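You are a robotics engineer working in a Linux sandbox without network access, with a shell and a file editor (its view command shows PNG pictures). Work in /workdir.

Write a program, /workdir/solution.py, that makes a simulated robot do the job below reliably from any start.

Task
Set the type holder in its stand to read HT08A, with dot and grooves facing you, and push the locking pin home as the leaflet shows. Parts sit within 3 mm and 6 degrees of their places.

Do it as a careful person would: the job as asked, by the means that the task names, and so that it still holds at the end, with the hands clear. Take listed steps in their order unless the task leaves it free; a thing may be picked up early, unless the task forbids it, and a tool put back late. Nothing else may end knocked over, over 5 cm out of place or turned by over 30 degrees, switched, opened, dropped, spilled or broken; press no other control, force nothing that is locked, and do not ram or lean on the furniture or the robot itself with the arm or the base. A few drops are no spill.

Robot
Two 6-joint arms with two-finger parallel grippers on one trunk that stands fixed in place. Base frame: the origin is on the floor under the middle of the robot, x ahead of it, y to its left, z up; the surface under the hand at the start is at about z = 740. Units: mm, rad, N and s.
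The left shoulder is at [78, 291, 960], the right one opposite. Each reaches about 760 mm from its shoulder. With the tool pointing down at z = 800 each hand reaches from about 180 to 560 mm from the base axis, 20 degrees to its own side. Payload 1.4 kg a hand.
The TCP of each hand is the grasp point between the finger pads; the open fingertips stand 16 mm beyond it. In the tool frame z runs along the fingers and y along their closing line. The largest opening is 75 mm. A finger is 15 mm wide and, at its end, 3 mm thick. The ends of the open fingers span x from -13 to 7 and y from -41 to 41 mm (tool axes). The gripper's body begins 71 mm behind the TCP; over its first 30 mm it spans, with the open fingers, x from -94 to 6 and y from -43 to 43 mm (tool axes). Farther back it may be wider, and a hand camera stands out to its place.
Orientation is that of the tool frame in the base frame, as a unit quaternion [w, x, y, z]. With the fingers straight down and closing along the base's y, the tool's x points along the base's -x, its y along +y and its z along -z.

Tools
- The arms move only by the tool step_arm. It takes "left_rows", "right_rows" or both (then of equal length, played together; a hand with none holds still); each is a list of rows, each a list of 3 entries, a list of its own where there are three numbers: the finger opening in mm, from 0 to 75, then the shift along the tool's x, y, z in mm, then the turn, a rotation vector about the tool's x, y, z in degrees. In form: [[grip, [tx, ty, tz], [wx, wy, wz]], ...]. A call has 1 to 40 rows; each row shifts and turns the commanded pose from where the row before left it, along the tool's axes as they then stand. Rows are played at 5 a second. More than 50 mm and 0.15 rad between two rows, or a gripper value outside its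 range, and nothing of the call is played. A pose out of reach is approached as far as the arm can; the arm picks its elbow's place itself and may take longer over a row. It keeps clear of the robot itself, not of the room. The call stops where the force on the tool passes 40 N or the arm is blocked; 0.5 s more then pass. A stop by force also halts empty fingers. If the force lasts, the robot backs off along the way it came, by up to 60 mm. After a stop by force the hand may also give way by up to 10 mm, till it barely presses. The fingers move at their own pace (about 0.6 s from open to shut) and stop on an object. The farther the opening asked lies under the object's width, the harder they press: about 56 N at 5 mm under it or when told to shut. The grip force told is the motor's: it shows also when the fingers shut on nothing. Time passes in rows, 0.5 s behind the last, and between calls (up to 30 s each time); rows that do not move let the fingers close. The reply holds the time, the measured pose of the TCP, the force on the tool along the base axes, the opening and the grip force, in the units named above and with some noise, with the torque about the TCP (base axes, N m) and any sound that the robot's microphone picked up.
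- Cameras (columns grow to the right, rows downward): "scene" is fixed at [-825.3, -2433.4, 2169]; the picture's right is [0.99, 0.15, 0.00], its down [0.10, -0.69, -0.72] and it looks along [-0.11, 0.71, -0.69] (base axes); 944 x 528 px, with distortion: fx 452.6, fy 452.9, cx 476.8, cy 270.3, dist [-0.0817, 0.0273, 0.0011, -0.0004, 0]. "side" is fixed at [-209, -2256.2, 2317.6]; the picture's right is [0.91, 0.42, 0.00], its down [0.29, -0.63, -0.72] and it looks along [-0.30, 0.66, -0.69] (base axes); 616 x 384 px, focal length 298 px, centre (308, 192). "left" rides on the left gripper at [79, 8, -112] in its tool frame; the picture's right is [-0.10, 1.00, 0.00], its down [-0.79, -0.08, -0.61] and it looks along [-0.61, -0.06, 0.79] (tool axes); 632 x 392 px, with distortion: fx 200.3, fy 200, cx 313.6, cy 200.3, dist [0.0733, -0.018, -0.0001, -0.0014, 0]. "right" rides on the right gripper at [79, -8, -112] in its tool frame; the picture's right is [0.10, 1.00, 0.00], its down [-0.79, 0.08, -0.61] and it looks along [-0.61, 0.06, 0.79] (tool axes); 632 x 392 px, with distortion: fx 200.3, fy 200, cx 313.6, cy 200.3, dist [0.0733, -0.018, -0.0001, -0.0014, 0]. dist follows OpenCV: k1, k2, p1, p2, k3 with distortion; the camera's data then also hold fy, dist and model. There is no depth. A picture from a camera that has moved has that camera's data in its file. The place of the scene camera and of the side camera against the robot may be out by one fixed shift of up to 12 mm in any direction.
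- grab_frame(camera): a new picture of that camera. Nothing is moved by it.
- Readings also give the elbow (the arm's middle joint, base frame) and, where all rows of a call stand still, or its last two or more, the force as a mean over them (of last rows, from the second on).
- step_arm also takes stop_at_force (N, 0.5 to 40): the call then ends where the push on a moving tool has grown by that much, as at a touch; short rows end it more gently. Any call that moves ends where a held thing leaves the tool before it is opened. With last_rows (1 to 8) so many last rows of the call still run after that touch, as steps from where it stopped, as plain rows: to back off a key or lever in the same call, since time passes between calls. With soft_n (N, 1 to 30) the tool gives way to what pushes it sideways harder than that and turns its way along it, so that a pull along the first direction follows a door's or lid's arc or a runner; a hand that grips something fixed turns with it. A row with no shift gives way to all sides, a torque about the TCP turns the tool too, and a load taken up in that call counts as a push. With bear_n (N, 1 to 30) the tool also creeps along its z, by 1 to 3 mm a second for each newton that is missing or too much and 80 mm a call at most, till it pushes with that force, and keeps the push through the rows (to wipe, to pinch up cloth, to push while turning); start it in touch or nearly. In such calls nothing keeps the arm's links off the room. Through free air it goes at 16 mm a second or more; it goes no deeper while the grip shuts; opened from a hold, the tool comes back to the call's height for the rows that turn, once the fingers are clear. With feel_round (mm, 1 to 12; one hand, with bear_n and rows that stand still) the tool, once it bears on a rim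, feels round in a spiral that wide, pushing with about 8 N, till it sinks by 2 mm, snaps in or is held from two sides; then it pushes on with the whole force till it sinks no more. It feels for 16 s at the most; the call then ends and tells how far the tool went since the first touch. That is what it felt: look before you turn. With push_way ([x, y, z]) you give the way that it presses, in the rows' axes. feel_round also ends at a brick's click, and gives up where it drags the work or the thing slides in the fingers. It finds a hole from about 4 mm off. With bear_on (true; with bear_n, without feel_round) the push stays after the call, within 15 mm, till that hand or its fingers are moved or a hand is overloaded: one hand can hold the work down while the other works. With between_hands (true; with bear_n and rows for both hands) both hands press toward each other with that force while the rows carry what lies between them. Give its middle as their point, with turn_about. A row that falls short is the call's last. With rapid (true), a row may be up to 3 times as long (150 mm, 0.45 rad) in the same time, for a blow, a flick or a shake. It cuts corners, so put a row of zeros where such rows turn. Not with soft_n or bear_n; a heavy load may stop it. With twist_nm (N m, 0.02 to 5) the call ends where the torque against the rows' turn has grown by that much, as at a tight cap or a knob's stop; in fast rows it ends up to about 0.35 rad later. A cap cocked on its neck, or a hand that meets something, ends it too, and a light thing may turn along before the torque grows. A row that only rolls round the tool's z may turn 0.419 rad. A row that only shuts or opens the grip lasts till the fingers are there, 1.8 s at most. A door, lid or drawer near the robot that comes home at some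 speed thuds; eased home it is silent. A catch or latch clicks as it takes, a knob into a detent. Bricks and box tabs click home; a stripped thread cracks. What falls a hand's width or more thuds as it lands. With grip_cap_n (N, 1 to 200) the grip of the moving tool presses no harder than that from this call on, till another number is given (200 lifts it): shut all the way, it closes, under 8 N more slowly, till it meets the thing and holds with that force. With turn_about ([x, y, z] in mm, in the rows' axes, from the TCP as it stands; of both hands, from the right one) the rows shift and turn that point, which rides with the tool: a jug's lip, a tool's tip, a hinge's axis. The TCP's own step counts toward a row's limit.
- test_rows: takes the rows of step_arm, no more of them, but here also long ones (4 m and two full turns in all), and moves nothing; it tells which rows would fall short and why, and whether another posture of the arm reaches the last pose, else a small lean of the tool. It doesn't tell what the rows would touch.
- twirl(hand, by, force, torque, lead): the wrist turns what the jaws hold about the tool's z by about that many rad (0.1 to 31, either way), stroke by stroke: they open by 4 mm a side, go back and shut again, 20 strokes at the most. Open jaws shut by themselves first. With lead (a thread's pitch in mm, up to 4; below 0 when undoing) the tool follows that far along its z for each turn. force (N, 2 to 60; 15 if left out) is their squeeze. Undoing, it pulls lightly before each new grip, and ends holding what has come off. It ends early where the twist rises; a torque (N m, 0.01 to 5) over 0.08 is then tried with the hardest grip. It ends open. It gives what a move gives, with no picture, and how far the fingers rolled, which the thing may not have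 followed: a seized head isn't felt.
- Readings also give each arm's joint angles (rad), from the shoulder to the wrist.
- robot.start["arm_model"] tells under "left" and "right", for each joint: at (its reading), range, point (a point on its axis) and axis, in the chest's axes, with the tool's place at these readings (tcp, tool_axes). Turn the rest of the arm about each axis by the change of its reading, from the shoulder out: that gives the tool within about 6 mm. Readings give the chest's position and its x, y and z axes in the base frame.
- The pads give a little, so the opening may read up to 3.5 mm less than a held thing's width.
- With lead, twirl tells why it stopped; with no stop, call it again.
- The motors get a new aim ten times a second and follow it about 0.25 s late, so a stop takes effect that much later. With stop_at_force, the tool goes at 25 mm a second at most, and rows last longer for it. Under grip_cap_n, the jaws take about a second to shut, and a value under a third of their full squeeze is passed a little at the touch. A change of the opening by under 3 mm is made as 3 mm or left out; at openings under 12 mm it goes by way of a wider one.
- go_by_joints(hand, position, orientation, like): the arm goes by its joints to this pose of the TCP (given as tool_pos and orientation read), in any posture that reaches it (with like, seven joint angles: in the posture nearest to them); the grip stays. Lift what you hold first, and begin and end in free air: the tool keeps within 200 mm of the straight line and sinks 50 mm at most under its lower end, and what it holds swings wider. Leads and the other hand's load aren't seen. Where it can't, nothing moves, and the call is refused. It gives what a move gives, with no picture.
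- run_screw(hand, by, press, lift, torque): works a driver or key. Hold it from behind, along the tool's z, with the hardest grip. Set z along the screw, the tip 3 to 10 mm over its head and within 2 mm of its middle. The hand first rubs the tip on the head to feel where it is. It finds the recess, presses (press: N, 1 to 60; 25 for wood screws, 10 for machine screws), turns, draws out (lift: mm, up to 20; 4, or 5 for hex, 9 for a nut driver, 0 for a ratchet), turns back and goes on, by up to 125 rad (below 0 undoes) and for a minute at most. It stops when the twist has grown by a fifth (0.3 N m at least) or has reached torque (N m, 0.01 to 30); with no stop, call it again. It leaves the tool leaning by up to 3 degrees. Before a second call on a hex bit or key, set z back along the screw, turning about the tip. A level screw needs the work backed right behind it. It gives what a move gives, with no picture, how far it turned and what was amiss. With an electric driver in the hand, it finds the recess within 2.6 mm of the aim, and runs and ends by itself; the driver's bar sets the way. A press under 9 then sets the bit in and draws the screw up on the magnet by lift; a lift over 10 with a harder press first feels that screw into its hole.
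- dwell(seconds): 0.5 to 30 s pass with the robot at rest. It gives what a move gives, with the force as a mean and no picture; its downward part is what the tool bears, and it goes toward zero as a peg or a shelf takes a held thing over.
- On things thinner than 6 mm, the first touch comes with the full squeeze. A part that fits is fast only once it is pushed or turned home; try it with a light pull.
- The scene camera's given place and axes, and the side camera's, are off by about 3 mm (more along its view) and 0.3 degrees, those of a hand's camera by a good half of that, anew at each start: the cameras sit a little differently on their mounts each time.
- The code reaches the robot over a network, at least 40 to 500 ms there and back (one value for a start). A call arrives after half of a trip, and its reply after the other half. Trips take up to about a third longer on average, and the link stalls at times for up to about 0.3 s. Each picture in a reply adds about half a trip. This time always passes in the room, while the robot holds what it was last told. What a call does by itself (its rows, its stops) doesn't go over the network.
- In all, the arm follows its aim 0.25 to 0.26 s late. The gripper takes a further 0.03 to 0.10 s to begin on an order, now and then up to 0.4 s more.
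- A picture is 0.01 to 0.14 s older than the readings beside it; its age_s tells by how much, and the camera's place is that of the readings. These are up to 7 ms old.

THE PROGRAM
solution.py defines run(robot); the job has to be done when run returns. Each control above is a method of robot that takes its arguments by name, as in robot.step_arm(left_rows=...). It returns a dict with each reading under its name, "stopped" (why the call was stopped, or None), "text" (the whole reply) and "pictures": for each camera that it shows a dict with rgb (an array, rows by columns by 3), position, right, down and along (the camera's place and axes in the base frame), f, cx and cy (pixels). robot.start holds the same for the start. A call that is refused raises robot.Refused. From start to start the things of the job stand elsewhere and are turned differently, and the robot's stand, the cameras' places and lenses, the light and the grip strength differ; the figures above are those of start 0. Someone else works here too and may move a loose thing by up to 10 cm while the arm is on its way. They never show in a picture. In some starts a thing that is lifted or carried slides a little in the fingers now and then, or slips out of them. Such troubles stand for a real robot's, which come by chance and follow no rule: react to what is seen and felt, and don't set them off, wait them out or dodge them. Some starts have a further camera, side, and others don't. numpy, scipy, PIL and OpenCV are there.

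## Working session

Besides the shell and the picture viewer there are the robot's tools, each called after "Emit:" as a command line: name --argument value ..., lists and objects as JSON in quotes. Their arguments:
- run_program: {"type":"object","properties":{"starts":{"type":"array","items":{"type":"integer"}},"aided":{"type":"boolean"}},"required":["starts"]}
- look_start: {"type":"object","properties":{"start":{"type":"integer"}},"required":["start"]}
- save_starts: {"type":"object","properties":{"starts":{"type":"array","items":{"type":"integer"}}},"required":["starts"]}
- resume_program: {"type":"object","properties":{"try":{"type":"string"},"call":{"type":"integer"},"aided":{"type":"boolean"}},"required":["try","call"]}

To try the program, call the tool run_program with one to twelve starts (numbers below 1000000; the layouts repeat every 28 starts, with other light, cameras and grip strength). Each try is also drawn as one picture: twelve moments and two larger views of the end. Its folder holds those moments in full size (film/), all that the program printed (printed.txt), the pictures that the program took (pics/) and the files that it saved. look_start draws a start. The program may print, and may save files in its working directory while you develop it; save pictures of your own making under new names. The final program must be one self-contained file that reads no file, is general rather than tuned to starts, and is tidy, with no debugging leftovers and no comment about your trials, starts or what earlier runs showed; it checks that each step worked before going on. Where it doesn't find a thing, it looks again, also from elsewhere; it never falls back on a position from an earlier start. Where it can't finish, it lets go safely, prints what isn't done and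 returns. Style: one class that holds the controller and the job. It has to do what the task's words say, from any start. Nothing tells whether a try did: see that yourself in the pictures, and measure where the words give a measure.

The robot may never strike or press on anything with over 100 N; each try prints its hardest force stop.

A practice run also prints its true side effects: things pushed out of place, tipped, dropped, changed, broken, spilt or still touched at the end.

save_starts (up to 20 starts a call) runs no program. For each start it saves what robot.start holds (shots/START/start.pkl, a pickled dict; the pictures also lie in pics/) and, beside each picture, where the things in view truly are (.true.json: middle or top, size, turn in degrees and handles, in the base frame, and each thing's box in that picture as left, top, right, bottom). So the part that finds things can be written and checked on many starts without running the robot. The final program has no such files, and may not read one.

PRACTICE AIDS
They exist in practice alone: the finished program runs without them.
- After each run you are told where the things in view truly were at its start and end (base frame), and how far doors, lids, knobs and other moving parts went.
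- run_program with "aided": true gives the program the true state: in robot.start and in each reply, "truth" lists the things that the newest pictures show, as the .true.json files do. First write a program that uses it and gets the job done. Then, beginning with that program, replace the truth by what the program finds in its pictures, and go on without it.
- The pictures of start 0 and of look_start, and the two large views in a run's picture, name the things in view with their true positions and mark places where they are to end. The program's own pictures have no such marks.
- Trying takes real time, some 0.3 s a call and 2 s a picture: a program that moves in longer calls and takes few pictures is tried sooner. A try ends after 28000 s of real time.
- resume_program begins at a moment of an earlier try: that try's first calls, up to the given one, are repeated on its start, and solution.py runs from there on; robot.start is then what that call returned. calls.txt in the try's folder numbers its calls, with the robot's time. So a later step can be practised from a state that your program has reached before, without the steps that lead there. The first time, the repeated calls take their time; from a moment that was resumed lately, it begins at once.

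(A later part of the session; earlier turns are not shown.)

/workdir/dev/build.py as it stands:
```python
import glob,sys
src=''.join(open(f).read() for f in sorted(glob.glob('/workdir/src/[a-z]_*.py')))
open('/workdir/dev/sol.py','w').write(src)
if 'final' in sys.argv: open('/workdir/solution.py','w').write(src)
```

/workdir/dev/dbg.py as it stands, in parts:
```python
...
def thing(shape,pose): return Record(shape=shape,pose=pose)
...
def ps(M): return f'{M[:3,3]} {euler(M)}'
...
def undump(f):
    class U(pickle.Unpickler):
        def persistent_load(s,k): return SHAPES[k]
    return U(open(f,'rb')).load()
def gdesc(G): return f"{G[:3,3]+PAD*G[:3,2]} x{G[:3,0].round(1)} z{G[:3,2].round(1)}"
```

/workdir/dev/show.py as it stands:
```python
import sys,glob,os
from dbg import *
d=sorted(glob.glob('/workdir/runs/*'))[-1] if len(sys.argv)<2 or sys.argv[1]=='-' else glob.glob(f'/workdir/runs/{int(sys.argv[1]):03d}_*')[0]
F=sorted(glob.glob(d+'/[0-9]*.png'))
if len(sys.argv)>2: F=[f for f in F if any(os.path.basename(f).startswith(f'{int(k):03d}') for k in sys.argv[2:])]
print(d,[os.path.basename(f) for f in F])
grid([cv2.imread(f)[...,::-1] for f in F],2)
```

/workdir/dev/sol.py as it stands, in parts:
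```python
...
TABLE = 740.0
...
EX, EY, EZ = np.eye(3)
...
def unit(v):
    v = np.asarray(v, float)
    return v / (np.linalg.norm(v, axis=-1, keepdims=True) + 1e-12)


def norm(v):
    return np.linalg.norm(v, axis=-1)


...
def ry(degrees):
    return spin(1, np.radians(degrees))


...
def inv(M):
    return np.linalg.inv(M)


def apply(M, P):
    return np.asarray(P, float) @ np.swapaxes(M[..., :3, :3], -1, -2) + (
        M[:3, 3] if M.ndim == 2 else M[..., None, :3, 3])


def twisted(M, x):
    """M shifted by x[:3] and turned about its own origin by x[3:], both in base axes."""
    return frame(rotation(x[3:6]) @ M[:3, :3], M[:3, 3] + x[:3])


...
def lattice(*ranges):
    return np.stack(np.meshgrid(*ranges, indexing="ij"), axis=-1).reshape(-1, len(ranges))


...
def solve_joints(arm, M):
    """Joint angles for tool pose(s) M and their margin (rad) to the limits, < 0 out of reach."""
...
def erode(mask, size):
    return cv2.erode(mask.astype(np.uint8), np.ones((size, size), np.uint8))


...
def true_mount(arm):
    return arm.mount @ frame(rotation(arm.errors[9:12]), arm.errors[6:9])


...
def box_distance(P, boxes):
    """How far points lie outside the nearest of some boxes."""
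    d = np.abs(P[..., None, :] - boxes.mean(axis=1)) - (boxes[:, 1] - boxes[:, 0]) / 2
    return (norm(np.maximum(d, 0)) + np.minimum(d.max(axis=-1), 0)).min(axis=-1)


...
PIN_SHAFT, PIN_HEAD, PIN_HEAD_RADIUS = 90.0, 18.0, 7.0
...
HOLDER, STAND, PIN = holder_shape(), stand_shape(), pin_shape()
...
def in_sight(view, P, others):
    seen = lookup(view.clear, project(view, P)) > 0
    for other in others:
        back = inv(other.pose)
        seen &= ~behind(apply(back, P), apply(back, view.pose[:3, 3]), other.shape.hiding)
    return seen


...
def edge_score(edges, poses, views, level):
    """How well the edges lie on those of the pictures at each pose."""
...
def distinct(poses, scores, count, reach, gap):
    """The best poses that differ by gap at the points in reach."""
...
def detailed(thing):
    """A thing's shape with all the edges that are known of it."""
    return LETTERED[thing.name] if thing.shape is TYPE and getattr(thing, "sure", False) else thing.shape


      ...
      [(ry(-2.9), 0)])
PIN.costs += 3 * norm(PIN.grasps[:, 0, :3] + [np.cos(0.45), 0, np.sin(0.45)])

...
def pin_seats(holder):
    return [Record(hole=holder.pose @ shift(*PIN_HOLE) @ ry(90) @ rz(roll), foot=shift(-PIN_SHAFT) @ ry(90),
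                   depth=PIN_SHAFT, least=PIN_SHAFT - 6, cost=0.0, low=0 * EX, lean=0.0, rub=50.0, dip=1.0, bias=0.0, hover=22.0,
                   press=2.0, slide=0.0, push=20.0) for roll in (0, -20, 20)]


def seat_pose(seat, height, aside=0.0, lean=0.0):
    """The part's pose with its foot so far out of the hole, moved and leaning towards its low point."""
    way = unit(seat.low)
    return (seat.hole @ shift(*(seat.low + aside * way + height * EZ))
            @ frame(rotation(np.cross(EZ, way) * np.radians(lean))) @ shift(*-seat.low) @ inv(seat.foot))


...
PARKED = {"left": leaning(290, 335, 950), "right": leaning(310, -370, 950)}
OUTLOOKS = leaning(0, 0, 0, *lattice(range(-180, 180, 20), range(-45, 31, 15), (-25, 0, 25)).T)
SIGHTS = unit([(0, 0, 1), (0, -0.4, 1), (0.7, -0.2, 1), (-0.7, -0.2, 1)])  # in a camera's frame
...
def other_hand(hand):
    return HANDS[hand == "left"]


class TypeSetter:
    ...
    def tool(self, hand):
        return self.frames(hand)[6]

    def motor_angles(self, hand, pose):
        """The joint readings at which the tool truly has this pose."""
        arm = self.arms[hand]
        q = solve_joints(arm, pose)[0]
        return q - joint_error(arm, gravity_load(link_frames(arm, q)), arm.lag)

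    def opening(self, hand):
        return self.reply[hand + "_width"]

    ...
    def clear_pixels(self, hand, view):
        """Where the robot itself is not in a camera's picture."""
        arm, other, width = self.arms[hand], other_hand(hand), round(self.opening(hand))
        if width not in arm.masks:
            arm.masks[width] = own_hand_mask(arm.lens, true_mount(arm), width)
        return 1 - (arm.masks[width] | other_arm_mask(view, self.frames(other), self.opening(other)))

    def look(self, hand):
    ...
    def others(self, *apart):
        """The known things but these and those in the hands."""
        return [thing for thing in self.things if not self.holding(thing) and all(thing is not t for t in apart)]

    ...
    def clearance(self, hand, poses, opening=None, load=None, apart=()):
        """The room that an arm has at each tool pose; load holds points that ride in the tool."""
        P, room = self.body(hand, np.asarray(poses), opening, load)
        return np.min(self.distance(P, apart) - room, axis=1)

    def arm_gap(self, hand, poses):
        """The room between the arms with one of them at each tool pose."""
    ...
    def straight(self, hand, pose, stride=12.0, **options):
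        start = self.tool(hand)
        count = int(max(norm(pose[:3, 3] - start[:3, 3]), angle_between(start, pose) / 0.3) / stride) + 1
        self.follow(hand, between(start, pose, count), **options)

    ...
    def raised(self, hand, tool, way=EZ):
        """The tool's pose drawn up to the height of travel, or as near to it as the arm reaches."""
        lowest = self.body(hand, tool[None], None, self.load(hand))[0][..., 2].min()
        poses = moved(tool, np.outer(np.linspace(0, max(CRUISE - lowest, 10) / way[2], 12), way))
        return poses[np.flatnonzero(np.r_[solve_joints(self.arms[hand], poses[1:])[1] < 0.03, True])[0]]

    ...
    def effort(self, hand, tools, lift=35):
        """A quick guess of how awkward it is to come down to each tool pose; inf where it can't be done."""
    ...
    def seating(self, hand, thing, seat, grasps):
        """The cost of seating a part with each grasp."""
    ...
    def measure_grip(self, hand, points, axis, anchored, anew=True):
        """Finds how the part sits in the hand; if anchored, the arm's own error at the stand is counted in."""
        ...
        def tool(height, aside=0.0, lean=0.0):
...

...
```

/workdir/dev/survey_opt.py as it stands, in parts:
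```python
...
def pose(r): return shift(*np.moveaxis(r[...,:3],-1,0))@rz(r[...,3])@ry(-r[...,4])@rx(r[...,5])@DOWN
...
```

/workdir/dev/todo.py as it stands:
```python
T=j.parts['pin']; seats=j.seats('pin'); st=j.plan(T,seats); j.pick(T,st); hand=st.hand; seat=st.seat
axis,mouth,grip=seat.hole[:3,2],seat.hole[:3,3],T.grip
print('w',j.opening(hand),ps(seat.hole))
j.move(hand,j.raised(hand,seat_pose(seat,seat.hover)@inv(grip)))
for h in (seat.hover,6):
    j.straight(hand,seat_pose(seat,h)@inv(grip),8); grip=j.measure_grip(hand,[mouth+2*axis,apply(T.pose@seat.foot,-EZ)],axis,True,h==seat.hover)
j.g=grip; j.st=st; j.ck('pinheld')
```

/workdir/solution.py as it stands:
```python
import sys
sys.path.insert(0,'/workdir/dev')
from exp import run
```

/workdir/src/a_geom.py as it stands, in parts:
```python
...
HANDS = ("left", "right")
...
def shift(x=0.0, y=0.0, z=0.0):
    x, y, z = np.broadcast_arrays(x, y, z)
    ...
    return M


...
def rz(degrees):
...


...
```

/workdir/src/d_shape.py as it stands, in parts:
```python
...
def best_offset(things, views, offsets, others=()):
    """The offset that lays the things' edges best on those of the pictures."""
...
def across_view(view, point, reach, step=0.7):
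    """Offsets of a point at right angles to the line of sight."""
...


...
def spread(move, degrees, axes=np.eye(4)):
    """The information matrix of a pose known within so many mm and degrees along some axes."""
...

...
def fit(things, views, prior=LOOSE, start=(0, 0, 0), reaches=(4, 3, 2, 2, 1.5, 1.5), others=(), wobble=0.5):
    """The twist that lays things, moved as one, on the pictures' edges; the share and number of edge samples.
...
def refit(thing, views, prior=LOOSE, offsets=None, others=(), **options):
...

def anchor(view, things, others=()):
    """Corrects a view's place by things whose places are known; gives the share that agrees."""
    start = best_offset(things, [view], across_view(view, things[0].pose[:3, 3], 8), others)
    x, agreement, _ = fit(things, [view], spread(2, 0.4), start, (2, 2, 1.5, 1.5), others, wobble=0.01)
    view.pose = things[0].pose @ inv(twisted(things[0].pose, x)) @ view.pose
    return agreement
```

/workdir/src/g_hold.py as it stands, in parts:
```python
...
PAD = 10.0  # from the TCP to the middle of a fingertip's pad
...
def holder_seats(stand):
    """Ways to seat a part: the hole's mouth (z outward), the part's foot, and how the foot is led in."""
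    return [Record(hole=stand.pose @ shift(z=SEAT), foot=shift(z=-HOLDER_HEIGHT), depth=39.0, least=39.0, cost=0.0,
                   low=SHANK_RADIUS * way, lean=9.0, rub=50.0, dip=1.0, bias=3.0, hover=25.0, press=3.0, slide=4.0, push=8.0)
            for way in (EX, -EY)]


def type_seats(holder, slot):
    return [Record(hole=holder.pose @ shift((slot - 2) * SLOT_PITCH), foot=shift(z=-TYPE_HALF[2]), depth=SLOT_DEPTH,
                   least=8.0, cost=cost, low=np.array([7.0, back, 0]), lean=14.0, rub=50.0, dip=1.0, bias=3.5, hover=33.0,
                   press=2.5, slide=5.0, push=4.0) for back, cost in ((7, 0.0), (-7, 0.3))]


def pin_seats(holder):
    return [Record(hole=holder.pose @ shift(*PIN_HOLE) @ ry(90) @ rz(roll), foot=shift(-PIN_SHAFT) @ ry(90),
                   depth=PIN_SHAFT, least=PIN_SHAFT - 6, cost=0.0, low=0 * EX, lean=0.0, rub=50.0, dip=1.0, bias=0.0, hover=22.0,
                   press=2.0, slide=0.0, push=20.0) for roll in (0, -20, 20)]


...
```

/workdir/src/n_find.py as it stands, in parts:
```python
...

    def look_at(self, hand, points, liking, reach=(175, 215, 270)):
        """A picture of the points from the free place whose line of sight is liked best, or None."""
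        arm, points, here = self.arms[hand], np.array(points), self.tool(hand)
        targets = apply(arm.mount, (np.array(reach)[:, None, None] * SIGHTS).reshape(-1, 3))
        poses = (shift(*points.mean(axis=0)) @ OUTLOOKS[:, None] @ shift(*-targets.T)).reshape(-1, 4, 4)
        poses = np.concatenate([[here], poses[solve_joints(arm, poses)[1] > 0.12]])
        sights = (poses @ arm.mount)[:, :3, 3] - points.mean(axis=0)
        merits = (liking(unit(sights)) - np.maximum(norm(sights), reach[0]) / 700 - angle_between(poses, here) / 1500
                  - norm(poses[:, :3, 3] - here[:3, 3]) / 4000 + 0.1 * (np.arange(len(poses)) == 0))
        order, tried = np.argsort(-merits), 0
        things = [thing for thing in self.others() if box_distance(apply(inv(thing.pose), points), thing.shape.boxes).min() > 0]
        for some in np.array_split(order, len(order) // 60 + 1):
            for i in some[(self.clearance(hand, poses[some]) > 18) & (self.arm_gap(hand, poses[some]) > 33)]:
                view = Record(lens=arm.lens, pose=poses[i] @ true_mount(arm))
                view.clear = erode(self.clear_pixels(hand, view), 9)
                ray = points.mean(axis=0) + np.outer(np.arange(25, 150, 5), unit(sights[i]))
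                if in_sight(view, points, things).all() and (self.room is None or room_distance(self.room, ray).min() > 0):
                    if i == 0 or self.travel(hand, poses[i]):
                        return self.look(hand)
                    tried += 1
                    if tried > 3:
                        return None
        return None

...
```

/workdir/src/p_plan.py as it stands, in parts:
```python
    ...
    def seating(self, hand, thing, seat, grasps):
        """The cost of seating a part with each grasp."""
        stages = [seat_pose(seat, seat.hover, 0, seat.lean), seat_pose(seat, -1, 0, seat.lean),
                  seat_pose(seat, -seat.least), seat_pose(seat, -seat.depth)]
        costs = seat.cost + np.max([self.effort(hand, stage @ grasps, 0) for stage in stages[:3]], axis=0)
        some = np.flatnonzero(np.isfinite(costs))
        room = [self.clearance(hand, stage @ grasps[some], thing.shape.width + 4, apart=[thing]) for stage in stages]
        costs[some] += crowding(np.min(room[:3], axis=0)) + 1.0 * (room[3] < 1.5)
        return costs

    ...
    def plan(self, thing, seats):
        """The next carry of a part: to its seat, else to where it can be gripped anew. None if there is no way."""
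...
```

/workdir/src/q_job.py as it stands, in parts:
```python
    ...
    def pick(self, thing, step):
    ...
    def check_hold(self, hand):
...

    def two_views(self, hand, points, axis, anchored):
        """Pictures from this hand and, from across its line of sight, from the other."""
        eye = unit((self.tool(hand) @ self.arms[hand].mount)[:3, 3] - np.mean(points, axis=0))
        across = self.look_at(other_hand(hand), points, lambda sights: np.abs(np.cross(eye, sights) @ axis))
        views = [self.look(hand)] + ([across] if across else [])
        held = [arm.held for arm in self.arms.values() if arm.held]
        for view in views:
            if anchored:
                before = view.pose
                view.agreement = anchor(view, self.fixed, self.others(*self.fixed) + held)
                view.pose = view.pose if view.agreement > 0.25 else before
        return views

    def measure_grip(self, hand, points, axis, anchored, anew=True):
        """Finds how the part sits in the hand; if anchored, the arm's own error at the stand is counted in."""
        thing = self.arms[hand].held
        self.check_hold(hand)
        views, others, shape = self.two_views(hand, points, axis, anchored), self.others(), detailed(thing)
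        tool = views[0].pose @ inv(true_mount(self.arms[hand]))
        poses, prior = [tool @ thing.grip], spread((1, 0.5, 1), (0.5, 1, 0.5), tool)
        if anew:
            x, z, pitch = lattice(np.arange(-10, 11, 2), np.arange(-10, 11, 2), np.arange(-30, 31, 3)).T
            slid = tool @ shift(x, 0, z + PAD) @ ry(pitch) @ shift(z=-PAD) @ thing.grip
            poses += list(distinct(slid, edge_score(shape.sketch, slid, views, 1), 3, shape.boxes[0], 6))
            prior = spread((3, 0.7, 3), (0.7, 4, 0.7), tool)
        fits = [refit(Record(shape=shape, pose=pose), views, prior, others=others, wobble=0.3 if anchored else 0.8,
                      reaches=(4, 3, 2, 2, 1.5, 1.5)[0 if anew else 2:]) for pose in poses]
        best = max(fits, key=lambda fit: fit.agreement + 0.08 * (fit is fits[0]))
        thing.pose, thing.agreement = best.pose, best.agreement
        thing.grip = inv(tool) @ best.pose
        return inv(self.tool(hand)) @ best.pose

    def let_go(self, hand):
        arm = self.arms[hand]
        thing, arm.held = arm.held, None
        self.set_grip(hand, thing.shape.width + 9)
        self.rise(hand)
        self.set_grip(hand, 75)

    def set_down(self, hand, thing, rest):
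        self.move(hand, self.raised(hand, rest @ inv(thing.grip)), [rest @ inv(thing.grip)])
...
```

```bash
cd /workdir; cat src/c_hand.py
```

```text
# ---------------------------------------------------------------- the hand's own shape

# A finger from tip to root: z, far edge in x, thickness (tool frame, mm).
FINGER = np.array([(15, -7, 3), (0, -20, 5.5), (-13, -33, 8), (-32, -56, 16), (-42, -87, 20),
                   (-53, -96, 25), (-70, -96, 25)])
FINGER_BACK = 7.0
HAND_BOXES = [((-95, -44, -101), (7, 44, -68)), ((-80, -36, -145), (-8, 36, -101)),
              ((-8, -24, -135), (70, 24, -112)), ((64, -30, -146), (101, 30, -101)),
              ((-82, -40, -205), (-6, 40, -145))]
HAND_OUTLINE = np.array([((-96, -62, -205), (7, 62, -32)), ((-56, -54, -32), (7, 54, 15)),
                         ((7, -30, -146), (101, 30, -101))], float)
TRUNK = np.array([((-110, -490, 830), (150, 490, 902)), ((-110, -40, 900), (-20, 40, 1500)),
                  ((20, 250, 900), (130, 350, 1020)), ((20, -350, 900), (130, -250, 1020))], float)


def spaced(a, b, gap):
    return np.linspace(a, b, max(2, int(np.ceil(np.max(np.abs(np.subtract(b, a))) / gap)) + 1))


def box_skin(low, high, gap):
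    P = np.stack(np.meshgrid(*[spaced(a, b, gap) for a, b in zip(low, high)]), axis=-1).reshape(-1, 3)
    return P[np.any((P == low) | (P == high), axis=1)]


@lru_cache(maxsize=None)
def hand_pieces(opening, gap=10.0):
    """Points on the convex pieces of a hand."""
    pieces = []
    for side in (-1, 1):
        for a, b in zip(FINGER, FINGER[1:]):
            fine = gap * (0.6 if b[0] > -20 else 1.2)
            pieces.append(np.array([(x, side * (opening / 2 + y), z)
                                    for z, edge, thick in spaced(a, b, 1.5 * fine)
                                    for x in spaced(edge, FINGER_BACK, fine) for y in (0, thick)]))
    return pieces + [box_skin(low, high, 1.6 * gap) for low, high in HAND_BOXES]


@lru_cache(maxsize=None)
def hand_points(opening):
    """Points on a hand and the room to allow round each."""
    P = np.unique(np.vstack(hand_pieces(opening, 9.0)[:4] + hand_pieces(opening, 9.0)[6:10]
                            + hand_pieces(opening, 14.0)[4:6] + hand_pieces(opening, 14.0)[10:]), axis=0)
    return P, np.interp(P[:, 2], (-70, -10, 5), (7, 2, 0))


def box_distance(P, boxes):
    """How far points lie outside the nearest of some boxes."""
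    d = np.abs(P[..., None, :] - boxes.mean(axis=1)) - (boxes[:, 1] - boxes[:, 0]) / 2
    return (norm(np.maximum(d, 0)) + np.minimum(d.max(axis=-1), 0)).min(axis=-1)


def fill_hull(mask, uv):
    uv = uv[uv[:, 0] > -900]
    if len(uv) > 2:
        cv2.fillConvexPoly(mask, cv2.convexHull(np.round(uv).astype(np.int32)), 1)


def own_hand_mask(lens, mount, opening):
    mask = np.zeros(lens.size[::-1], np.uint8)
    for piece in hand_pieces(opening, 7.0)[:-3]:
        fill_hull(mask, to_pixels(lens, apply(inv(mount), piece)))
    return dilate(mask, 5)


def arm_beads(frames):
    """Centres and radii of balls that cover an arm from the shoulder to the wrist."""
    p = frames[..., :3, 3]
    t = np.linspace(0, 1, 6)[:, None]
    beads = [p[..., i, None, :] * (1 - t) + p[..., i + 1, None, :] * t for i in (1, 2)]
    return np.concatenate(beads + [p[..., 4:5, :]], axis=-2), np.r_[[50.0] * 6, 62, 60, 55, 50, 45, 42, 45]


def other_arm_mask(view, frames, opening):
    mask = np.zeros(view.lens.size[::-1], np.uint8)
    for piece in hand_pieces(round(opening)):
        fill_hull(mask, project(view, apply(frames[6], piece)))
    ball = unit(box_skin((-1, -1, -1), (1, 1, 1), 0.5))
    for centre, radius in zip(*arm_beads(frames)):
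        fill_hull(mask, project(view, centre + radius * ball))
    return dilate(mask, 5)


# ---------------------------------------------------------------- colours

def add_colours(view):
    logs = np.log(blur(view.rgb, 0.8) + 3)
    view.shade = logs.mean(axis=2)
    logs = blur(logs, 0.8)
    view.hue = logs[..., :2] - logs[..., 1:]


def table_pixels(view):
    x, y = np.meshgrid(np.arange(200, 620, 5), np.arange(-200, 380, 5))
    uv = project(view, np.stack([x, y, 0 * x + TABLE], axis=-1).reshape(-1, 3))
    return uv[lookup(view.clear, uv) > 0]


def table_hue(views):
    """The commonest hue over the work area."""
    hues = np.vstack([sample(view.hue, table_pixels(view)) for view in views])
    hue = np.median(hues, axis=0)
    for _ in range(6):
        hue = hues[np.all(np.abs(hues - hue) < [0.04, 0.06], axis=1)].mean(axis=0)
    return hue


UNSEEN, BARE, WOOD, BLACK, BRASS, RED, OTHER, KNOWN = range(8)


def mark_table(view, hue):
    """Sorts the pixels by colour."""
    tint = view.hue - hue.astype(np.float32)
    warm, yellow = tint[..., 0], tint[..., 1]
    like = (np.abs(warm) < 0.06) & (np.abs(yellow) < 0.085) & (view.shade > np.log(40)) & (view.clear > 0)
    view.table = erode(dilate(erode(like, 5), 5), 5)
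    view.bright = np.median(view.shade[view.table > 0]) if view.table.any() else np.log(120)
    view.grey = view.rgb.mean(axis=2, dtype=np.float32) / np.float32(np.exp(view.bright))
    light = view.shade - view.bright
    steep = norm(np.dstack(np.gradient(view.shade))) > 0.055
    gloss = (yellow < -0.1) & (warm - 0.4 * yellow > 0.045) & (warm < 0.08) & (light < 0)
    black = erode(dilate(view.clear * ((light < -0.95) | (erode(gloss, 2) > 0)), 5), 5)
    view.kinds = (view.clear * np.select(
        [black > 0, warm > 0.75, (yellow > 0.45) & (yellow > 2 * warm + 0.15), (warm > 0.12) & (yellow > 0.1),
         dilate(erode(like & ~steep & (light > -0.6), 3), 3) > 0],
        [BLACK, RED, BRASS, WOOD, BARE], OTHER)).astype(np.uint8)
```

```bash
cd /workdir; cat summ.py | head -30; python3 summ.py | cut -c1-230 | head -60
```

```text
import json,glob,pickle
for s in range(28):
    T={}
    for f in glob.glob(f'shots/{s}/pics/*.true.json'):
        for t in json.load(open(f))['things']:
            T[t['name']]=t
    d=pickle.load(open(f'shots/{s}/start.pkl','rb'))
    print('start',s,d['left_tool_pos'],d['right_tool_pos'],list(d['pictures']), d['pictures']['left']['f'],d['pictures']['left']['rgb'].shape, d['chest position'])
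    for n in sorted(T):
        if 'collet' in n or 'chuck' in n: continue
        t=T[n]; print('   ',n,t['centre'],t['yaw'],t['tilt'],t['size'] if 'letter' not in n and 'figure' not in n else '')
start 0 [298.6, 154.4, 977.8] [318.3, -103.1, 978.6] ['scene', 'right', 'left', 'side'] 200.3 (392, 632, 3) [-0.1, -0.1, 960.0]
    figure eight type [448.0, -76.0, 761.0] -37.0 0 
    figure zero type [478.0, 304.0, 761.0] -77.0 0 
    letter a type [449.0, 29.0, 761.0] -125.0 0 
    letter h type [608.0, 45.0, 761.0] -44.0 0 
    letter m type [413.0, 123.0, 767.0] -90.0 0 
    letter t type [473.0, 182.0, 761.0] 168.0 0 
    letter v type [367.0, 169.0, 767.0] -90.0 0 
    letter x type [367.0, 77.0, 767.0] -90.0 0 
    locking pin [393.0, -143.0, 745.0] -24.0 15 [108.0, 14.0, 14.0]
    pin rest [369.0, -63.0, 752.0] -59.0 0 [80.0, 40.0, 24.0]
    type block [390.0, 100.0, 748.0] -90.0 0 [176.0, 84.0, 16.0]
    type holder [586.0, -46.0, 773.0] 29.0 0 [94.0, 27.0, 67.0]
start 1 [309.6, 131.3, 978.1] [309.8, -129.2, 978.3] ['scene', 'right', 'left', 'side'] 200.3 (392, 632, 3) [-0.1, -0.1, 960.2]
    figure eight type [428.0, -54.0, 761.0] -32.0 0 
    figure zero type [302.0, -23.0, 761.0] 29.0 0 
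    letter a type [475.0, 285.0, 761.0] -26.0 0 
    letter h type [523.0, 308.0, 761.0] 107.0 0 
    letter m type [363.0, 123.0, 767.0] -90.0 0 
    letter t type [363.0, -197.0, 761.0] -42.0 0 
    letter v type [317.0, 169.0, 767.0] -90.0 0 
    letter x type [317.0, 77.0, 767.0] -90.0 0 
    locking pin [446.0, -173.0, 745.0] 122.0 75 [108.0, 14.0, 14.0]
    pin rest [350.0, -95.0, 752.0] -90.0 0 [80.0, 40.0, 24.0]
    type block [340.0, 100.0, 748.0] -90.0 0 [176.0, 84.0, 16.0]
    type holder [499.0, -6.0, 781.0] -123.0 0 [94.0, 27.0, 67.0]
start 2 [323.1, 228.7, 1006.7] [277.2, -434.5, 976.8] ['scene', 'right', 'left', 'side'] 200.3 (392, 632, 3) [0.1, -0.2, 960.1]
    figure eight type [427.0, 322.0, 761.0] 86.0 0 
    figure zero type [345.0, 25.0, 761.0] -19.0 0 
    holder block [500.0, 250.0, 759.0] -90.0 0 [68.0, 68.0, 38.0]
    knurled nut [320.0, -425.0, 752.0] -90.0 0 [50.0, 50.0, 24.0]
    letter a type [579.0, 93.0, 761.0] -157.0 0 
    letter h type [412.0, -34.0, 761.0] -109.0 0 
    letter m type [363.0, 173.0, 767.0] -90.0 0 
    letter t type [476.0, 355.0, 761.0] -162.0 0 
    letter v type [317.0, 219.0, 767.0] -90.0 0 
    letter x type [317.0, 127.0, 767.0] -90.0 0 
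    locking pin [542.0, -121.0, 745.0] 169.0 15 [108.0, 14.0, 14.0]
    type block [340.0, 150.0, 748.0] -90.0 0 [176.0, 84.0, 16.0]
    type holder [479.0, 191.0, 773.0] 12.0 0 [94.0, 27.0, 67.0]
start 3 [293.4, 162.6, 1010.5] [265.3, -451.3, 1016.1] ['scene', 'right', 'left', 'side'] 200.3 (392, 632, 3) [0.1, -0.2, 959.8]
    figure eight type [425.0, 176.0, 761.0] -149.0 0 
    figure zero type [311.0, -4.0, 761.0] -44.0 0 
    knurled nut [320.0, -475.0, 752.0] -90.0 0 [50.0, 50.0, 24.0]
    letter a type [237.0, 75.0, 761.0] -122.0 0 
    letter h type [467.0, -162.0, 761.0] -128.0 0 
    letter m type [363.0, 123.0, 767.0] -90.0 0 
    letter t type [411.0, 254.0, 761.0] -173.0 0 
    letter v type [317.0, 169.0, 767.0] -90.0 0 
    letter x type [317.0, 77.0, 767.0] -90.0 0 
    locking pin [413.0, -54.0, 745.0] 121.0 15 [108.0, 14.0, 14.0]
    type block [340.0, 100.0, 748.0] -90.0 0 [176.0, 84.0, 16.0]
    type holder [529.0, -64.0, 753.0] -164.0 90 [94.0, 27.0, 67.0]
start 4 [283.9, 178.0, 999.6] [263.4, -76.3, 978.1] ['scene', 'right', 'left', 'side'] 200.3 (392, 632, 3) [-0.1, 0.1, 960.0]
    figure eight type [408.0, 163.0, 761.0] -159.0 0 
    figure zero type [248.0, -54.0, 761.0] 136.0 0 
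    holder block [500.0, 201.0, 759.0] -91.0 0 [68.0, 68.0, 38.0]
    letter a type [367.0, 309.0, 761.0] 154.0 0 
    letter h type [402.0, 39.0, 761.0] 37.0 0 
    letter m type [363.0, 123.0, 767.0] -90.0 0 
```

```bash
cd /workdir; python3 summ.py | grep -E "^start|type block" | awk '/^start/{s=$2} /type block/{gsub(/[\[,]/,"");print s":"$3+130","$4-50}' | tr '\n' ' '; cat > dev/tmp5.py <<'E'
from exp import *
j,a=undump('/workdir/runs/035_start11/330_oneview.pkl')
H=j.parts['holder']; print(ps(H.pose))
for x,y in ((420,50),(470,100),(520,50),(520,150),(570,50),(570,100),(570,150)):
  P=shift(x,y,817.5)@rz(-90); S=pin_seats(Record(pose=P))
  for hand in HANDS:
    C=np.array([np.max([j.effort(hand,seat_pose(s,h)@PIN.grasps,0) for h in (22,0,-90)],axis=0)+PIN.costs for s in S])
    k,g=np.unravel_index(C.argmin(),C.shape); T=seat_pose(S[k],0)@PIN.grasps[g]
    print(x,y,hand,C.min().round(1),k,gdesc(PIN.grasps[g]),'z',T[:3,2].round(2),np.isfinite(C).sum())
E
cd dev; python3 tmp5.py; grep -n "def solve_joints" -A45 ../src/a_geom.py
```

```text
0:520,50 1:470,50 2:470,100 3:470,50 4:470,50 5:470,100 6:420,50 7:568,151 8:525,104 9:468,71 10:445,103 11:470,100 12:520,50 13:520,50 14:470,50 15:414,87 16:520,50 17:520,50 18:470,150 19:470,100 20:469,100 22:570,50 23:520,100 24:470,50 25:520,100 26:470,50 27:570,50 [465.17  99.13 817.18] [  0.08  -0.26 -90.53]
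420 50 left 4.5 0 [6. 0. 0.] x[-1.   0.1 -0.2] z[ 0.2  0.3 -0.9] z [ 0.34 -0.17 -0.93] 351
420 50 right 6.1 2 [6. 0. 0.] x[-0.8 -0.2  0.6] z[-0.6  0.3 -0.7] z [ 0.49  0.64 -0.59] 571
470 100 left 4.4 0 [6. 0. 0.] x[-1. -0.  0.] z[-0.   0.3 -0.9] z [ 0.34  0.   -0.94] 360
470 100 right 8.2 1 [12. -0.  0.] x[ 0.9  0.1 -0.3] z[-0.3  0.3 -0.9] z [ 0.    0.34 -0.94] 378
520 50 left 5.4 2 [6. 0. 0.] x[-1.   0.1 -0.2] z[ 0.2  0.3 -0.9] z [ 0.63 -0.17 -0.75] 177
520 50 right 4.3 2 [9. 0. 0.] x[-0.9  0.2  0.5] z[-0.5 -0.3 -0.8] z [-0.    0.5  -0.87] 495
520 150 left 4.3 0 [6. 0. 0.] x[-1. -0.  0.] z[-0.   0.3 -0.9] z [ 0.34  0.   -0.94] 345
520 150 right 8.6 0 [12. -0.  0.] x[ 0.9  0.1 -0.3] z[-0.3  0.3 -0.9] z [ 0.32  0.34 -0.88] 243
570 50 left 6.2 2 [6. 0. 0.] x[-0.9  0.1 -0.3] z[ 0.3  0.3 -0.9] z [ 0.6  -0.34 -0.72] 90
570 50 right 3.8 1 [6. 0. 0.] x[-0.9 -0.2  0.5] z[-0.5  0.3 -0.8] z [-0.    0.5  -0.87] 453
570 100 left 5.4 2 [6. 0. 0.] x[-1.   0.1 -0.2] z[ 0.2  0.3 -0.9] z [ 0.63 -0.17 -0.75] 173
570 100 right 5.0 2 [6. 0. 0.] x[-0.9 -0.2  0.5] z[-0.5  0.3 -0.8] z [ 0.56  0.5  -0.66] 232
570 150 left 4.9 2 [6. 0. 0.] x[-1.  -0.1  0.2] z[-0.2  0.3 -0.9] z [ 0.63  0.17 -0.75] 300
570 150 right 6.9 2 [12.  0.  0.] x[-0.8 -0.2  0.6] z[-0.6  0.3 -0.7] z [ 0.49  0.64 -0.59] 146
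164:def solve_joints(arm, M):
165-    """Joint angles for tool pose(s) M and their margin (rad) to the limits, < 0 out of reach."""
166-    wrist = M[..., :3, 3] - M[..., :3, :3] @ arm.links[6] - arm.links[0]
167-    turn = np.arctan2(wrist[..., 1], wrist[..., 0])
168-    R = spin(2, -turn) @ M
169-    pitch = np.arctan2(R[..., 0, 2], R[..., 2, 2]) % (2 * np.pi)
170-    upper, fore, hand = arm.links[2:5, 2]
171-    out = norm(wrist[..., :2]) - arm.links[1, 0] - hand * np.sin(pitch)
172-    up = wrist[..., 2] - hand * np.cos(pitch)
173-    cosine = (out ** 2 + up ** 2 - upper ** 2 - fore ** 2) / (2 * upper * fore)
174-    elbow = np.arccos(np.clip(cosine, -1, 1))
175-    shoulder = np.arctan2(out, up) - np.arctan2(fore * np.sin(elbow), upper + fore * np.cos(elbow))
176-    q = np.stack([turn, shoulder, elbow, pitch - shoulder - elbow,
177-                  -np.arcsin(np.clip(R[..., 1, 2], -1, 1)),
178-                  np.arctan2(R[..., 1, 0], R[..., 1, 1])], axis=-1)
179-    margin = np.minimum(q - arm.limits[:, 0], arm.limits[:, 1] - q).min(axis=-1)
180-    return q, np.minimum(margin, np.minimum(elbow - 0.25, 4 * (0.97 - cosine)))
181-
182-
183-def gravity_load(frames):
184-    """Rough torque (N m) of the arm's weight on each joint."""
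185-    p = frames[:, :3, 3]
186-    masses = [(1.5, (p[1] + p[2]) / 2, 2), (1.0, (p[2] + p[3]) / 2, 3), (0.4, p[3], 4),
187-              (0.4, p[4], 5), (0.9, apply(frames[6], [-30, 0, -95]), 6)]
188-    axes = joint_axes(frames)
189-    return sum(9.81e-3 * kg * np.sum(np.cross(at - p[:6], -EZ) * axes, axis=1) * (np.arange(6) < n)
190-               for kg, at, n in masses)
191-
192-
193-def read_pose(reply, hand):
194-    w, x, y, z = reply[hand + "_orientation"]
195-    return frame(Rotation.from_quat([x, y, z, w]).as_matrix(), reply[hand + "_tool_pos"])
```

```bash
cd /workdir; cat > dev/tmp5.py <<'E'
from exp import *
j,a=undump('/workdir/runs/035_start11/330_oneview.pkl')
print(np.degrees(j.arms['right'].limits).round().tolist())
hand,points,axis,_=a; o=other_hand(hand); arm=j.arms[o]; points=np.array(points)
seats=pin_seats(j.parts['holder']); T=j.parts['pin']
def setto(hand,M):
    a=j.arms[hand]; a.q=j.motor_angles(hand,M); T.pose=j.tool(hand)@T.grip
def probe(tag):
  print(tag,ps(j.tool(hand)))
  for reach in (175,215,270,330,400):
    targets = apply(arm.mount, reach* SIGHTS)
    poses = (shift(*points.mean(axis=0)) @ OUTLOOKS[:, None] @ shift(*-targets.T)).reshape(-1, 4, 4)
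    poses=poses[solve_joints(arm, poses)[1] > 0.12]
    if not len(poses): continue
    poses=poses[j.clearance(o,poses)>18]; g=j.arm_gap(o,poses)
    things = [thing for thing in j.others() if box_distance(apply(inv(thing.pose), points), thing.shape.boxes).min() > 0]
    out=[]
    for i in np.argsort(-g)[:30]:
        view = Record(lens=arm.lens, pose=poses[i] @ true_mount(arm)); view.clear = erode(j.clear_pixels(o, view), 9)
        s=unit(view.pose[:3,3]-points.mean(0))
        if in_sight(view,points,things).all() and g[i]>20: out.append(f'{g[i]:.0f}{s.round(1)}')
    print('  ',reach,len(poses),g.max().round(),out[:5])
probe('now')
for pitch in (0,20):
  T.grip=inv(shift(9)@rx(180)@rz(180)@ry(pitch)@shift(z=-PAD)); setto(hand,seat_pose(seats[0],6)@inv(T.grip)); probe(gdesc(inv(T.grip)))
E
cd dev; python3 tmp5.py
```

```text
[[-148.0, 173.0], [-88.0, 118.0], [-12.0, 161.0], [-74.0, 102.0], [-88.0, 88.0], [-118.0, 118.0]]
now [450.08 -51.69 823.22] [160.04  -3.96  90.44]
   175 144 -39.0 []
   215 205 -15.0 []
   270 198 8.0 []
   330 169 9.0 []
   400 141 38.0 []
[9. 0. 0.] x[-1. -0.  0.] z[ 0. -0. -1.] [433.77 -30.75 811.53] [179.93   0.25  89.47]
   175 144 -43.0 []
   215 205 -24.0 []
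   270 198 2.0 []
   330 169 23.0 ['23[-0.8 -0.3  0.5]', '22[-0.8 -0.4  0.5]']
   400 141 61.0 ['54[-0.8 -0.5  0.4]', '50[-0.6 -0.6  0.5]', '50[-0.7 -0.5  0.5]', '44[-0.6 -0.7  0.4]', '33[-0.5 -0.4  0.7]']
[9. 0. 0.] x[-0.9 -0.   0.3] z[-0.3 -0.  -0.9] [398.21   9.95 806.42] [179.92 -19.75  89.5 ]
   175 144 -33.0 []
   215 205 -19.0 []
   270 198 0.0 []
   330 169 28.0 ['28[ 0.4 -0.7  0.6]', '24[ 0.2 -0.9  0.5]']
   400 141 61.0 []
```

```bash
cd /workdir; python3 - <<'E'
import re
p='src/n_find.py'; s=open(p).read()
s=s.replace("def look_at(self, hand, points, liking, reach=(175, 215, 270)):","def look_at(self, hand, points, liking, reach=(175, 215, 270, 330, 400)):")
open(p,'w').write(s)
E
python3 dev/build.py
cat > dev/todo.py <<'E'
T=j.parts['pin']; st=j.st; hand=st.hand; seat=st.seat; T.grip=inv(st.grasp); grip=T.grip
axis,mouth=seat.hole[:3,2],seat.hole[:3,3]
for h in (22,6):
    j.straight(hand,seat_pose(seat,h)@inv(grip),8); grip=j.measure_grip(hand,[mouth+2*axis,apply(T.pose@seat.foot,-EZ)],axis,True,h==seat.hover)
j.g=grip; j.st=st; j.ck('pinheld')
E
```

```text
(no output)
```

Emit:
resume_program --try "035_start11" --call 330

```text
start 11: the program ran to its end; ended at 612 s after 4 calls; force stops 0; side effects: type pin is still touched; picture: runs/036_start11/film.png
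truly, at the start (base frame, mm): type holder middle [246.0, 131.0, 773.0], turned -101.0 degrees; figure eight type middle [392.0, 35.0, 761.0], turned 123.0 degrees; letter a type middle [576.0, 87.0, 761.0], turned 143.0 degrees; letter h type middle [309.0, 288.0, 761.0], turned 126.0 degrees; figure zero type middle [441.0, 230.0, 761.0], turned -141.0 degrees; letter t type middle [549.0, 4.0, 761.0], turned -138.0 degrees; locking pin middle [281.0, -115.0, 745.0], turned -4.0 degrees; pin rest middle [350.0, -45.0, 752.0], turned -90.0 degrees; letter v type middle [317.0, 219.0, 767.0], turned -90.0 degrees; letter x type middle [317.0, 127.0, 767.0], turned -90.0 degrees; letter m type middle [363.0, 173.0, 767.0], turned -90.0 degrees; medium collet middle [315.0, -215.0, 760.0], turned -90.0 degrees; type block middle [340.0, 150.0, 748.0], turned -90.0 degrees; chuck body middle [405.0, -218.0, 779.0], turned -90.0 degrees; small collet middle [315.0, -280.0, 760.0], turned -90.0 degrees; chuck body middle [475.0, -218.0, 779.0], turned -90.0 degrees
truly, at the end (base frame, mm): type holder middle [470.0, 100.0, 784.0], turned -90.0 degrees; figure eight type middle [469.0, 83.0, 818.0], turned -91.0 degrees; letter a type middle [469.0, 66.0, 818.0], turned -91.0 degrees; letter h type middle [470.0, 133.0, 818.0], turned -90.0 degrees; figure zero type middle [469.0, 100.0, 818.0], turned -91.0 degrees; letter t type middle [470.0, 117.0, 818.0], turned -90.0 degrees; locking pin middle [454.0, -1.0, 814.0], turned -89.0 degrees; pin rest middle [350.0, -45.0, 752.0], turned -90.0 degrees; chuck body middle [475.0, -218.0, 779.0], turned -90.0 degrees; chuck body middle [405.0, -218.0, 779.0], turned -90.0 degrees; chuck block middle [475.0, -218.0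, 755.0], turned -90.0 degrees; large collet middle [315.0, -345.0, 760.0], turned -90.0 degrees; chuck body middle [545.0, -218.0, 779.0], turned -90.0 degrees; knurled nut middle [320.0, -425.0, 752.0], turned -90.0 degrees; small collet middle [315.0, -280.0, 760.0], turned -90.0 degrees; medium collet middle [315.0, -215.0, 760.0], turned -90.0 degrees
```

```bash
cd /workdir; ./L | tail -12; python3 dev/show.py
```

```text
runs/036_start11
resume 607.7 /workdir/dev/ck/run/11_607.4.pkl
[332 t609]   ONE VIEW
[332 t609]   grip w12.2 a0.43 anch [0.0] slip [-1.7 -0.5  4.1  0.  -3.7 -0.2] corr [-1.2  0.5 -0.1 -0.1 -0.1 -0. ]
[334 t612]   ONE VIEW
[334 t612]   grip w12.2 a0.44 anch [0.47] slip [-0.2 -0.2  0.4 -0.  -0.3  0. ] corr [-0.3 -0.7  0.3  0.   0.1  0.2]
[334 t612] == CK pinheld
[334 t612] end 3
/workdir/runs/036_start11 ['332_grip.png', '334_grip.png']
```

View /workdir/pics/m.png

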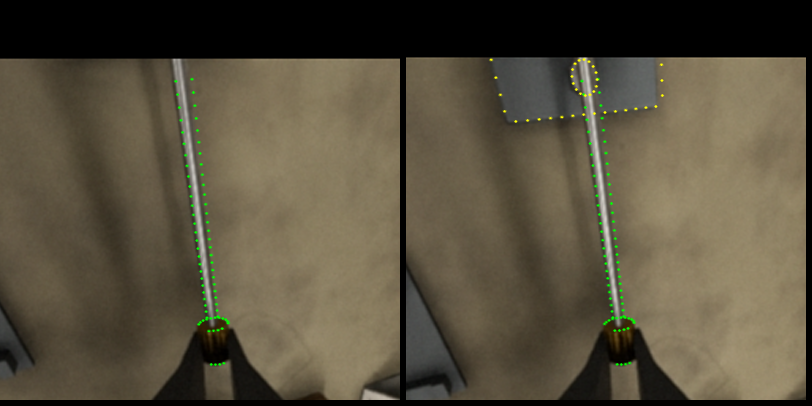

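```bash
cd /workdir; python3 - <<'E'
p='src/g_hold.py'; s=open(p).read()
s=s.replace("PIN.costs += 3 * norm(","PIN.costs += norm(")
s=s.replace("least=PIN_SHAFT - 6","least=PIN_SHAFT")
open(p,'w').write(s)
E
python3 dev/build.py
cat > dev/tmp5.py <<'E'
from exp import *
j,a=undump('/workdir/runs/035_start11/330_oneview.pkl')
T=j.parts['pin']; j.arms['left'].held=None; j.arms['right'].held=T; hand='right'; o='left'; arm=j.arms[o]
j.arms['left'].q=j.motor_angles('left',PARKED['left']); j.reply['right_width']=13; j.reply['left_width']=75
j.things=list(j.fixed); j.room=Record(wall=2000); 
import sol; sol.room_distance=lambda r,P:P[...,2]-TABLE
P0=[t.pose for t in j.fixed]
for x,y in ((420,50),(470,50),(470,100),(470,150),(520,50),(520,100),(520,150),(570,50),(570,100),(570,150)):
  for t,p in zip(j.fixed,P0): t.pose=shift(x-465,y-99)@p
  S=pin_seats(j.parts['holder'])
  C=np.array([j.seating(hand,T,s,PIN.grasps)+PIN.costs for s in S])
  k,g=np.unravel_index(C.argmin(),C.shape); M=seat_pose(S[k],6)@PIN.grasps[g]
  print(x,y,C.min().round(1),k,gdesc(PIN.grasps[g]),'z',M[:3,2].round(2),np.isfinite(C).sum())
  T.grip=inv(PIN.grasps[g]); j.arms[hand].q=j.motor_angles(hand,M); T.pose=j.tool(hand)@T.grip
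  points=np.array([S[k].hole[:3,3]+2*S[k].hole[:3,2],apply(T.pose@S[k].foot,-EZ)])
  for reach in (175,215,270):
    targets = apply(arm.mount, reach* SIGHTS)
    poses = (shift(*points.mean(axis=0)) @ OUTLOOKS[:, None] @ shift(*-targets.T)).reshape(-1, 4, 4)
    poses=poses[solve_joints(arm, poses)[1] > 0.12]
    poses=poses[(j.clearance(o,poses)>18)&(j.arm_gap(o,poses)>33)]
    things = [thing for thing in j.others() if box_distance(apply(inv(thing.pose), points), thing.shape.boxes).min() > 0]
    out=[]
    for M in poses:
        view = Record(lens=arm.lens, pose=M @ true_mount(arm)); view.clear = erode(j.clear_pixels(o, view), 9)
        if in_sight(view,points,things).all(): out.append(unit(view.pose[:3,3]-points.mean(0)))
    out=np.array(out).reshape(-1,3)
    print('    ',reach,len(poses),len(out),*([out[out[:,0].argmin()],out[out[:,0].argmax()]] if len(out) else []))
E
cd dev; python3 tmp5.py
```

```text
420 50 6.8 1 [12. -0.  0.] x[ 0.8  0.2 -0.6] z[-0.6  0.3 -0.7] z [ 0.01  0.64 -0.77] 121
     175 12 8 [-0.76 -0.12  0.63] [0.56 0.13 0.82]
     215 98 31 [-0.9   0.16  0.42] [0.56 0.13 0.82]
     270 181 27 [-0.8   0.35  0.49] [0.31 0.21 0.93]
470 50 6.8 2 [12.  0.  0.] x[-0.9 -0.2  0.5] z[-0.5  0.3 -0.8] z [ 0.56  0.49 -0.66] 116
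     175 25 8 [-0.61  0.    0.79] [0.31 0.21 0.93]
     215 103 42 [-0.98  0.02  0.21] [0.31 0.21 0.93]
     270 167 34 [-0.9   0.16  0.42] [-0.03 -0.01  1.  ]
470 100 6.8 1 [12. -0.  0.] x[ 0.8  0.2 -0.6] z[-0.6  0.3 -0.7] z [ 0.01  0.64 -0.77] 107
     175 12 8 [-0.76 -0.12  0.63] [0.31 0.21 0.93]
     215 98 40 [-0.98  0.02  0.21] [0.31 0.21 0.93]
     270 191 45 [-0.9   0.16  0.42] [ 0.18 -0.01  0.98]
470 150 6.9 1 [12. -0.  0.] x[ 0.8  0.2 -0.6] z[-0.6  0.3 -0.7] z [ 0.01  0.64 -0.77] 101
     175 14 10 [-0.93 -0.32  0.21] [0.31 0.21 0.93]
     215 104 46 [-0.98  0.02  0.21] [0.52 0.1  0.85]
     270 191 50 [-0.9   0.16  0.42] [ 0.18 -0.01  0.98]
520 50 6.1 0 [12.  0.  0.] x[-0.9 -0.2  0.5] z[-0.5  0.3 -0.8] z [ 0.3   0.49 -0.82] 142
     175 12 3 [-0.61  0.    0.79] [-0.03 -0.01  1.  ]
     215 87 37 [-0.98  0.02  0.21] [0.17 0.05 0.98]
     270 149 45 [-0.98  0.02  0.21] [0.18 0.05 0.98]
520 100 6.9 1 [12. -0.  0.] x[ 0.8  0.2 -0.6] z[-0.6  0.3 -0.7] z [ 0.01  0.64 -0.77] 103
     175 11 8 [-0.93 -0.32  0.21] [-0.03 -0.01  1.  ]
     215 89 37 [-0.98  0.02  0.21] [0.17 0.05 0.98]
     270 166 50 [-0.98  0.02  0.21] [0.18 0.05 0.98]
520 150 7.0 0 [12. -0.  0.] x[ 0.8  0.2 -0.6] z[-0.6  0.3 -0.7] z [ 0.27  0.64 -0.72] 89
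     175 10 8 [-0.64 -0.2   0.74] [ 0.18 -0.01  0.98]
     215 80 38 [-0.98  0.02  0.21] [0.17 0.05 0.98]
     270 171 54 [-0.98  0.02  0.21] [0.18 0.05 0.98]
570 50 5.6 2 [12.  0.  0.] x[-0.9  0.2  0.5] z[-0.5 -0.3 -0.8] z [ 0.01  0.5  -0.87] 158
     175 19 10 [-0.93 -0.32  0.21] [-0.13  0.12  0.98]
     215 86 43 [-0.98  0.02  0.21] [-0.26  0.15  0.95]
     270 149 58 [-0.98  0.02  0.21] [-0.37  0.04  0.93]
570 100 6.7 2 [12.  0.  0.] x[-0.9 -0.2  0.5] z[-0.5  0.3 -0.8] z [ 0.56  0.49 -0.66] 79
     175 6 2 [-0.61  0.    0.79] [-0.51 -0.02  0.86]
     215 67 33 [-0.98  0.02  0.21] [-0.26  0.15  0.95]
     270 123 40 [-0.98  0.02  0.21] [-0.39  0.18  0.9 ]
570 150 7.1 0 [12. -0.  0.] x[ 0.8  0.2 -0.6] z[-0.6  0.3 -0.7] z [ 0.27  0.64 -0.72] 59
     175 6 5 [-0.64 -0.2   0.74] [-0.48 -0.19  0.86]
     215 64 32 [-0.98  0.02  0.21] [-0.03 -0.02  1.  ]
     270 137 49 [-0.98  0.02  0.21] [-0.37  0.04  0.93]
```

```bash
cd /workdir; python3 - <<'E'
p='src/q_job.py'; s=open(p).read()
a=s.index("    def two_views("); b=s.index("    def let_go(")
s=s[:a]+'''    def two_views(self, hand, points, axis, anchored):
        """This hand's picture, and so many from the other hand that the points show from two sides of an axis."""
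        held, views, eyes = [arm.held for arm in self.arms.values() if arm.held], [], []
        for k in range(3):
            eye = eyes[-1] if eyes else EZ
            view = (self.look_at(other_hand(hand), points, lambda sights: np.abs(np.cross(eye, sights) @ axis))
                    if k else self.look(hand))
            if view is None:
                break
            view.trusted = not anchored or anchor(view, self.fixed, self.others(*self.fixed) + held)
            views.append(view)
            if view.trusted and in_sight(view, np.array(points), ()).any():
                eyes.append(unit(view.pose[:3, 3] - np.mean(points, axis=0)))
            if len(eyes) == 2:
                break
        return views

    def measure_grip(self, hand, points, axis, anchored, anew=True):
        """Finds how the part sits in the hand; if anchored, the arm's own error at the stand is counted in."""
        thing = self.arms[hand].held
        self.check_hold(hand)
        views, others, shape = self.two_views(hand, points, axis, anchored), self.others(), detailed(thing)
        tool = views[0].pose @ inv(true_mount(self.arms[hand]))
        poses, move, turn = [tool @ thing.grip], (1, 0.5, 1), (0.5, 1, 0.5)
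        if anew:
            move, turn = (3, 0.7, 3), (0.7, 4, 0.7)
        if not views[0].trusted and len(views) > 2:
            views, move = views[1:], 3
        if anew:
            x, z, pitch = lattice(np.arange(-10, 11, 2), np.arange(-10, 11, 2), np.arange(-30, 31, 3)).T
            slid = tool @ shift(x, 0, z + PAD) @ ry(pitch) @ shift(z=-PAD) @ thing.grip
            poses += list(distinct(slid, edge_score(shape.sketch, slid, views, 1), 3, shape.boxes[0], 6))
        fits = [refit(Record(shape=shape, pose=pose), views, spread(move, turn, tool), others=others,
                      wobble=0.3 if anchored else 0.8, reaches=(4, 3, 2, 2, 1.5, 1.5)[0 if anew else 2:]) for pose in poses]
        best = max(fits, key=lambda fit: fit.agreement + 0.08 * (fit is fits[0]))
        thing.pose, thing.agreement = best.pose, best.agreement
        thing.grip = inv(tool) @ best.pose
        return inv(self.tool(hand)) @ best.pose

'''+s[b:]
open(p,'w').write(s)
p='src/d_shape.py'; s=open(p).read()
a=s.index("def anchor(")
s=s[:a]+'''def anchor(view, things, others=()):
    """Corrects a view's place by things whose places are known; gives whether they showed well enough."""
    start = best_offset(things, [view], across_view(view, things[0].pose[:3, 3], 8), others)
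    x, view.agreement, samples = fit(things, [view], spread(2, 0.4), start, (2, 2, 1.5, 1.5), others, wobble=0.01)
    if view.agreement < 0.25 or samples < 70:
        return False
    view.pose = things[0].pose @ inv(twisted(things[0].pose, x)) @ view.pose
    return True
'''
open(p,'w').write(s)
p='src/g_hold.py'; s=open(p).read()
s=s.replace("press=2.0, slide=0.0, push=20.0)","press=2.0, slide=0.0, push=20.0, hands=HANDS[1:])").replace("push=4.0)","push=4.0, hands=HANDS)").replace("push=8.0)","push=8.0, hands=HANDS)")
open(p,'w').write(s)
p='src/p_plan.py'; s=open(p).read()
s=s.replace('''        """The cost of seating a part with each grasp."""
''','''        """The cost of seating a part with each grasp."""
        if hand not in seat.hands:
            return np.full(len(grasps), np.inf)
''')
open(p,'w').write(s)
E
grep -n "^HANDS" src/*.py; python3 dev/build.py
cat > dev/todo.py <<'E'
T=j.parts['pin']; seats=j.seats('pin')
while True:
    st=j.plan(T,seats); j.pick(T,st); hand=st.hand; seat=st.seat
    if seat: break
    j.set_down(hand,T,st.rest)
axis,mouth,grip=seat.hole[:3,2],seat.hole[:3,3],T.grip
print('w',j.opening(hand),ps(seat.hole))
j.move(hand,j.raised(hand,seat_pose(seat,seat.hover)@inv(grip)))
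for h in (seat.hover,6):
    j.straight(hand,seat_pose(seat,h)@inv(grip),8); grip=j.measure_grip(hand,[mouth+2*axis,apply(T.pose@seat.foot,-EZ)],axis,True,h==seat.hover)
j.g=grip; j.st=st; j.ck('pinheld')
E
```

```text
src/a_geom.py:13:HANDS = ("left", "right")
```

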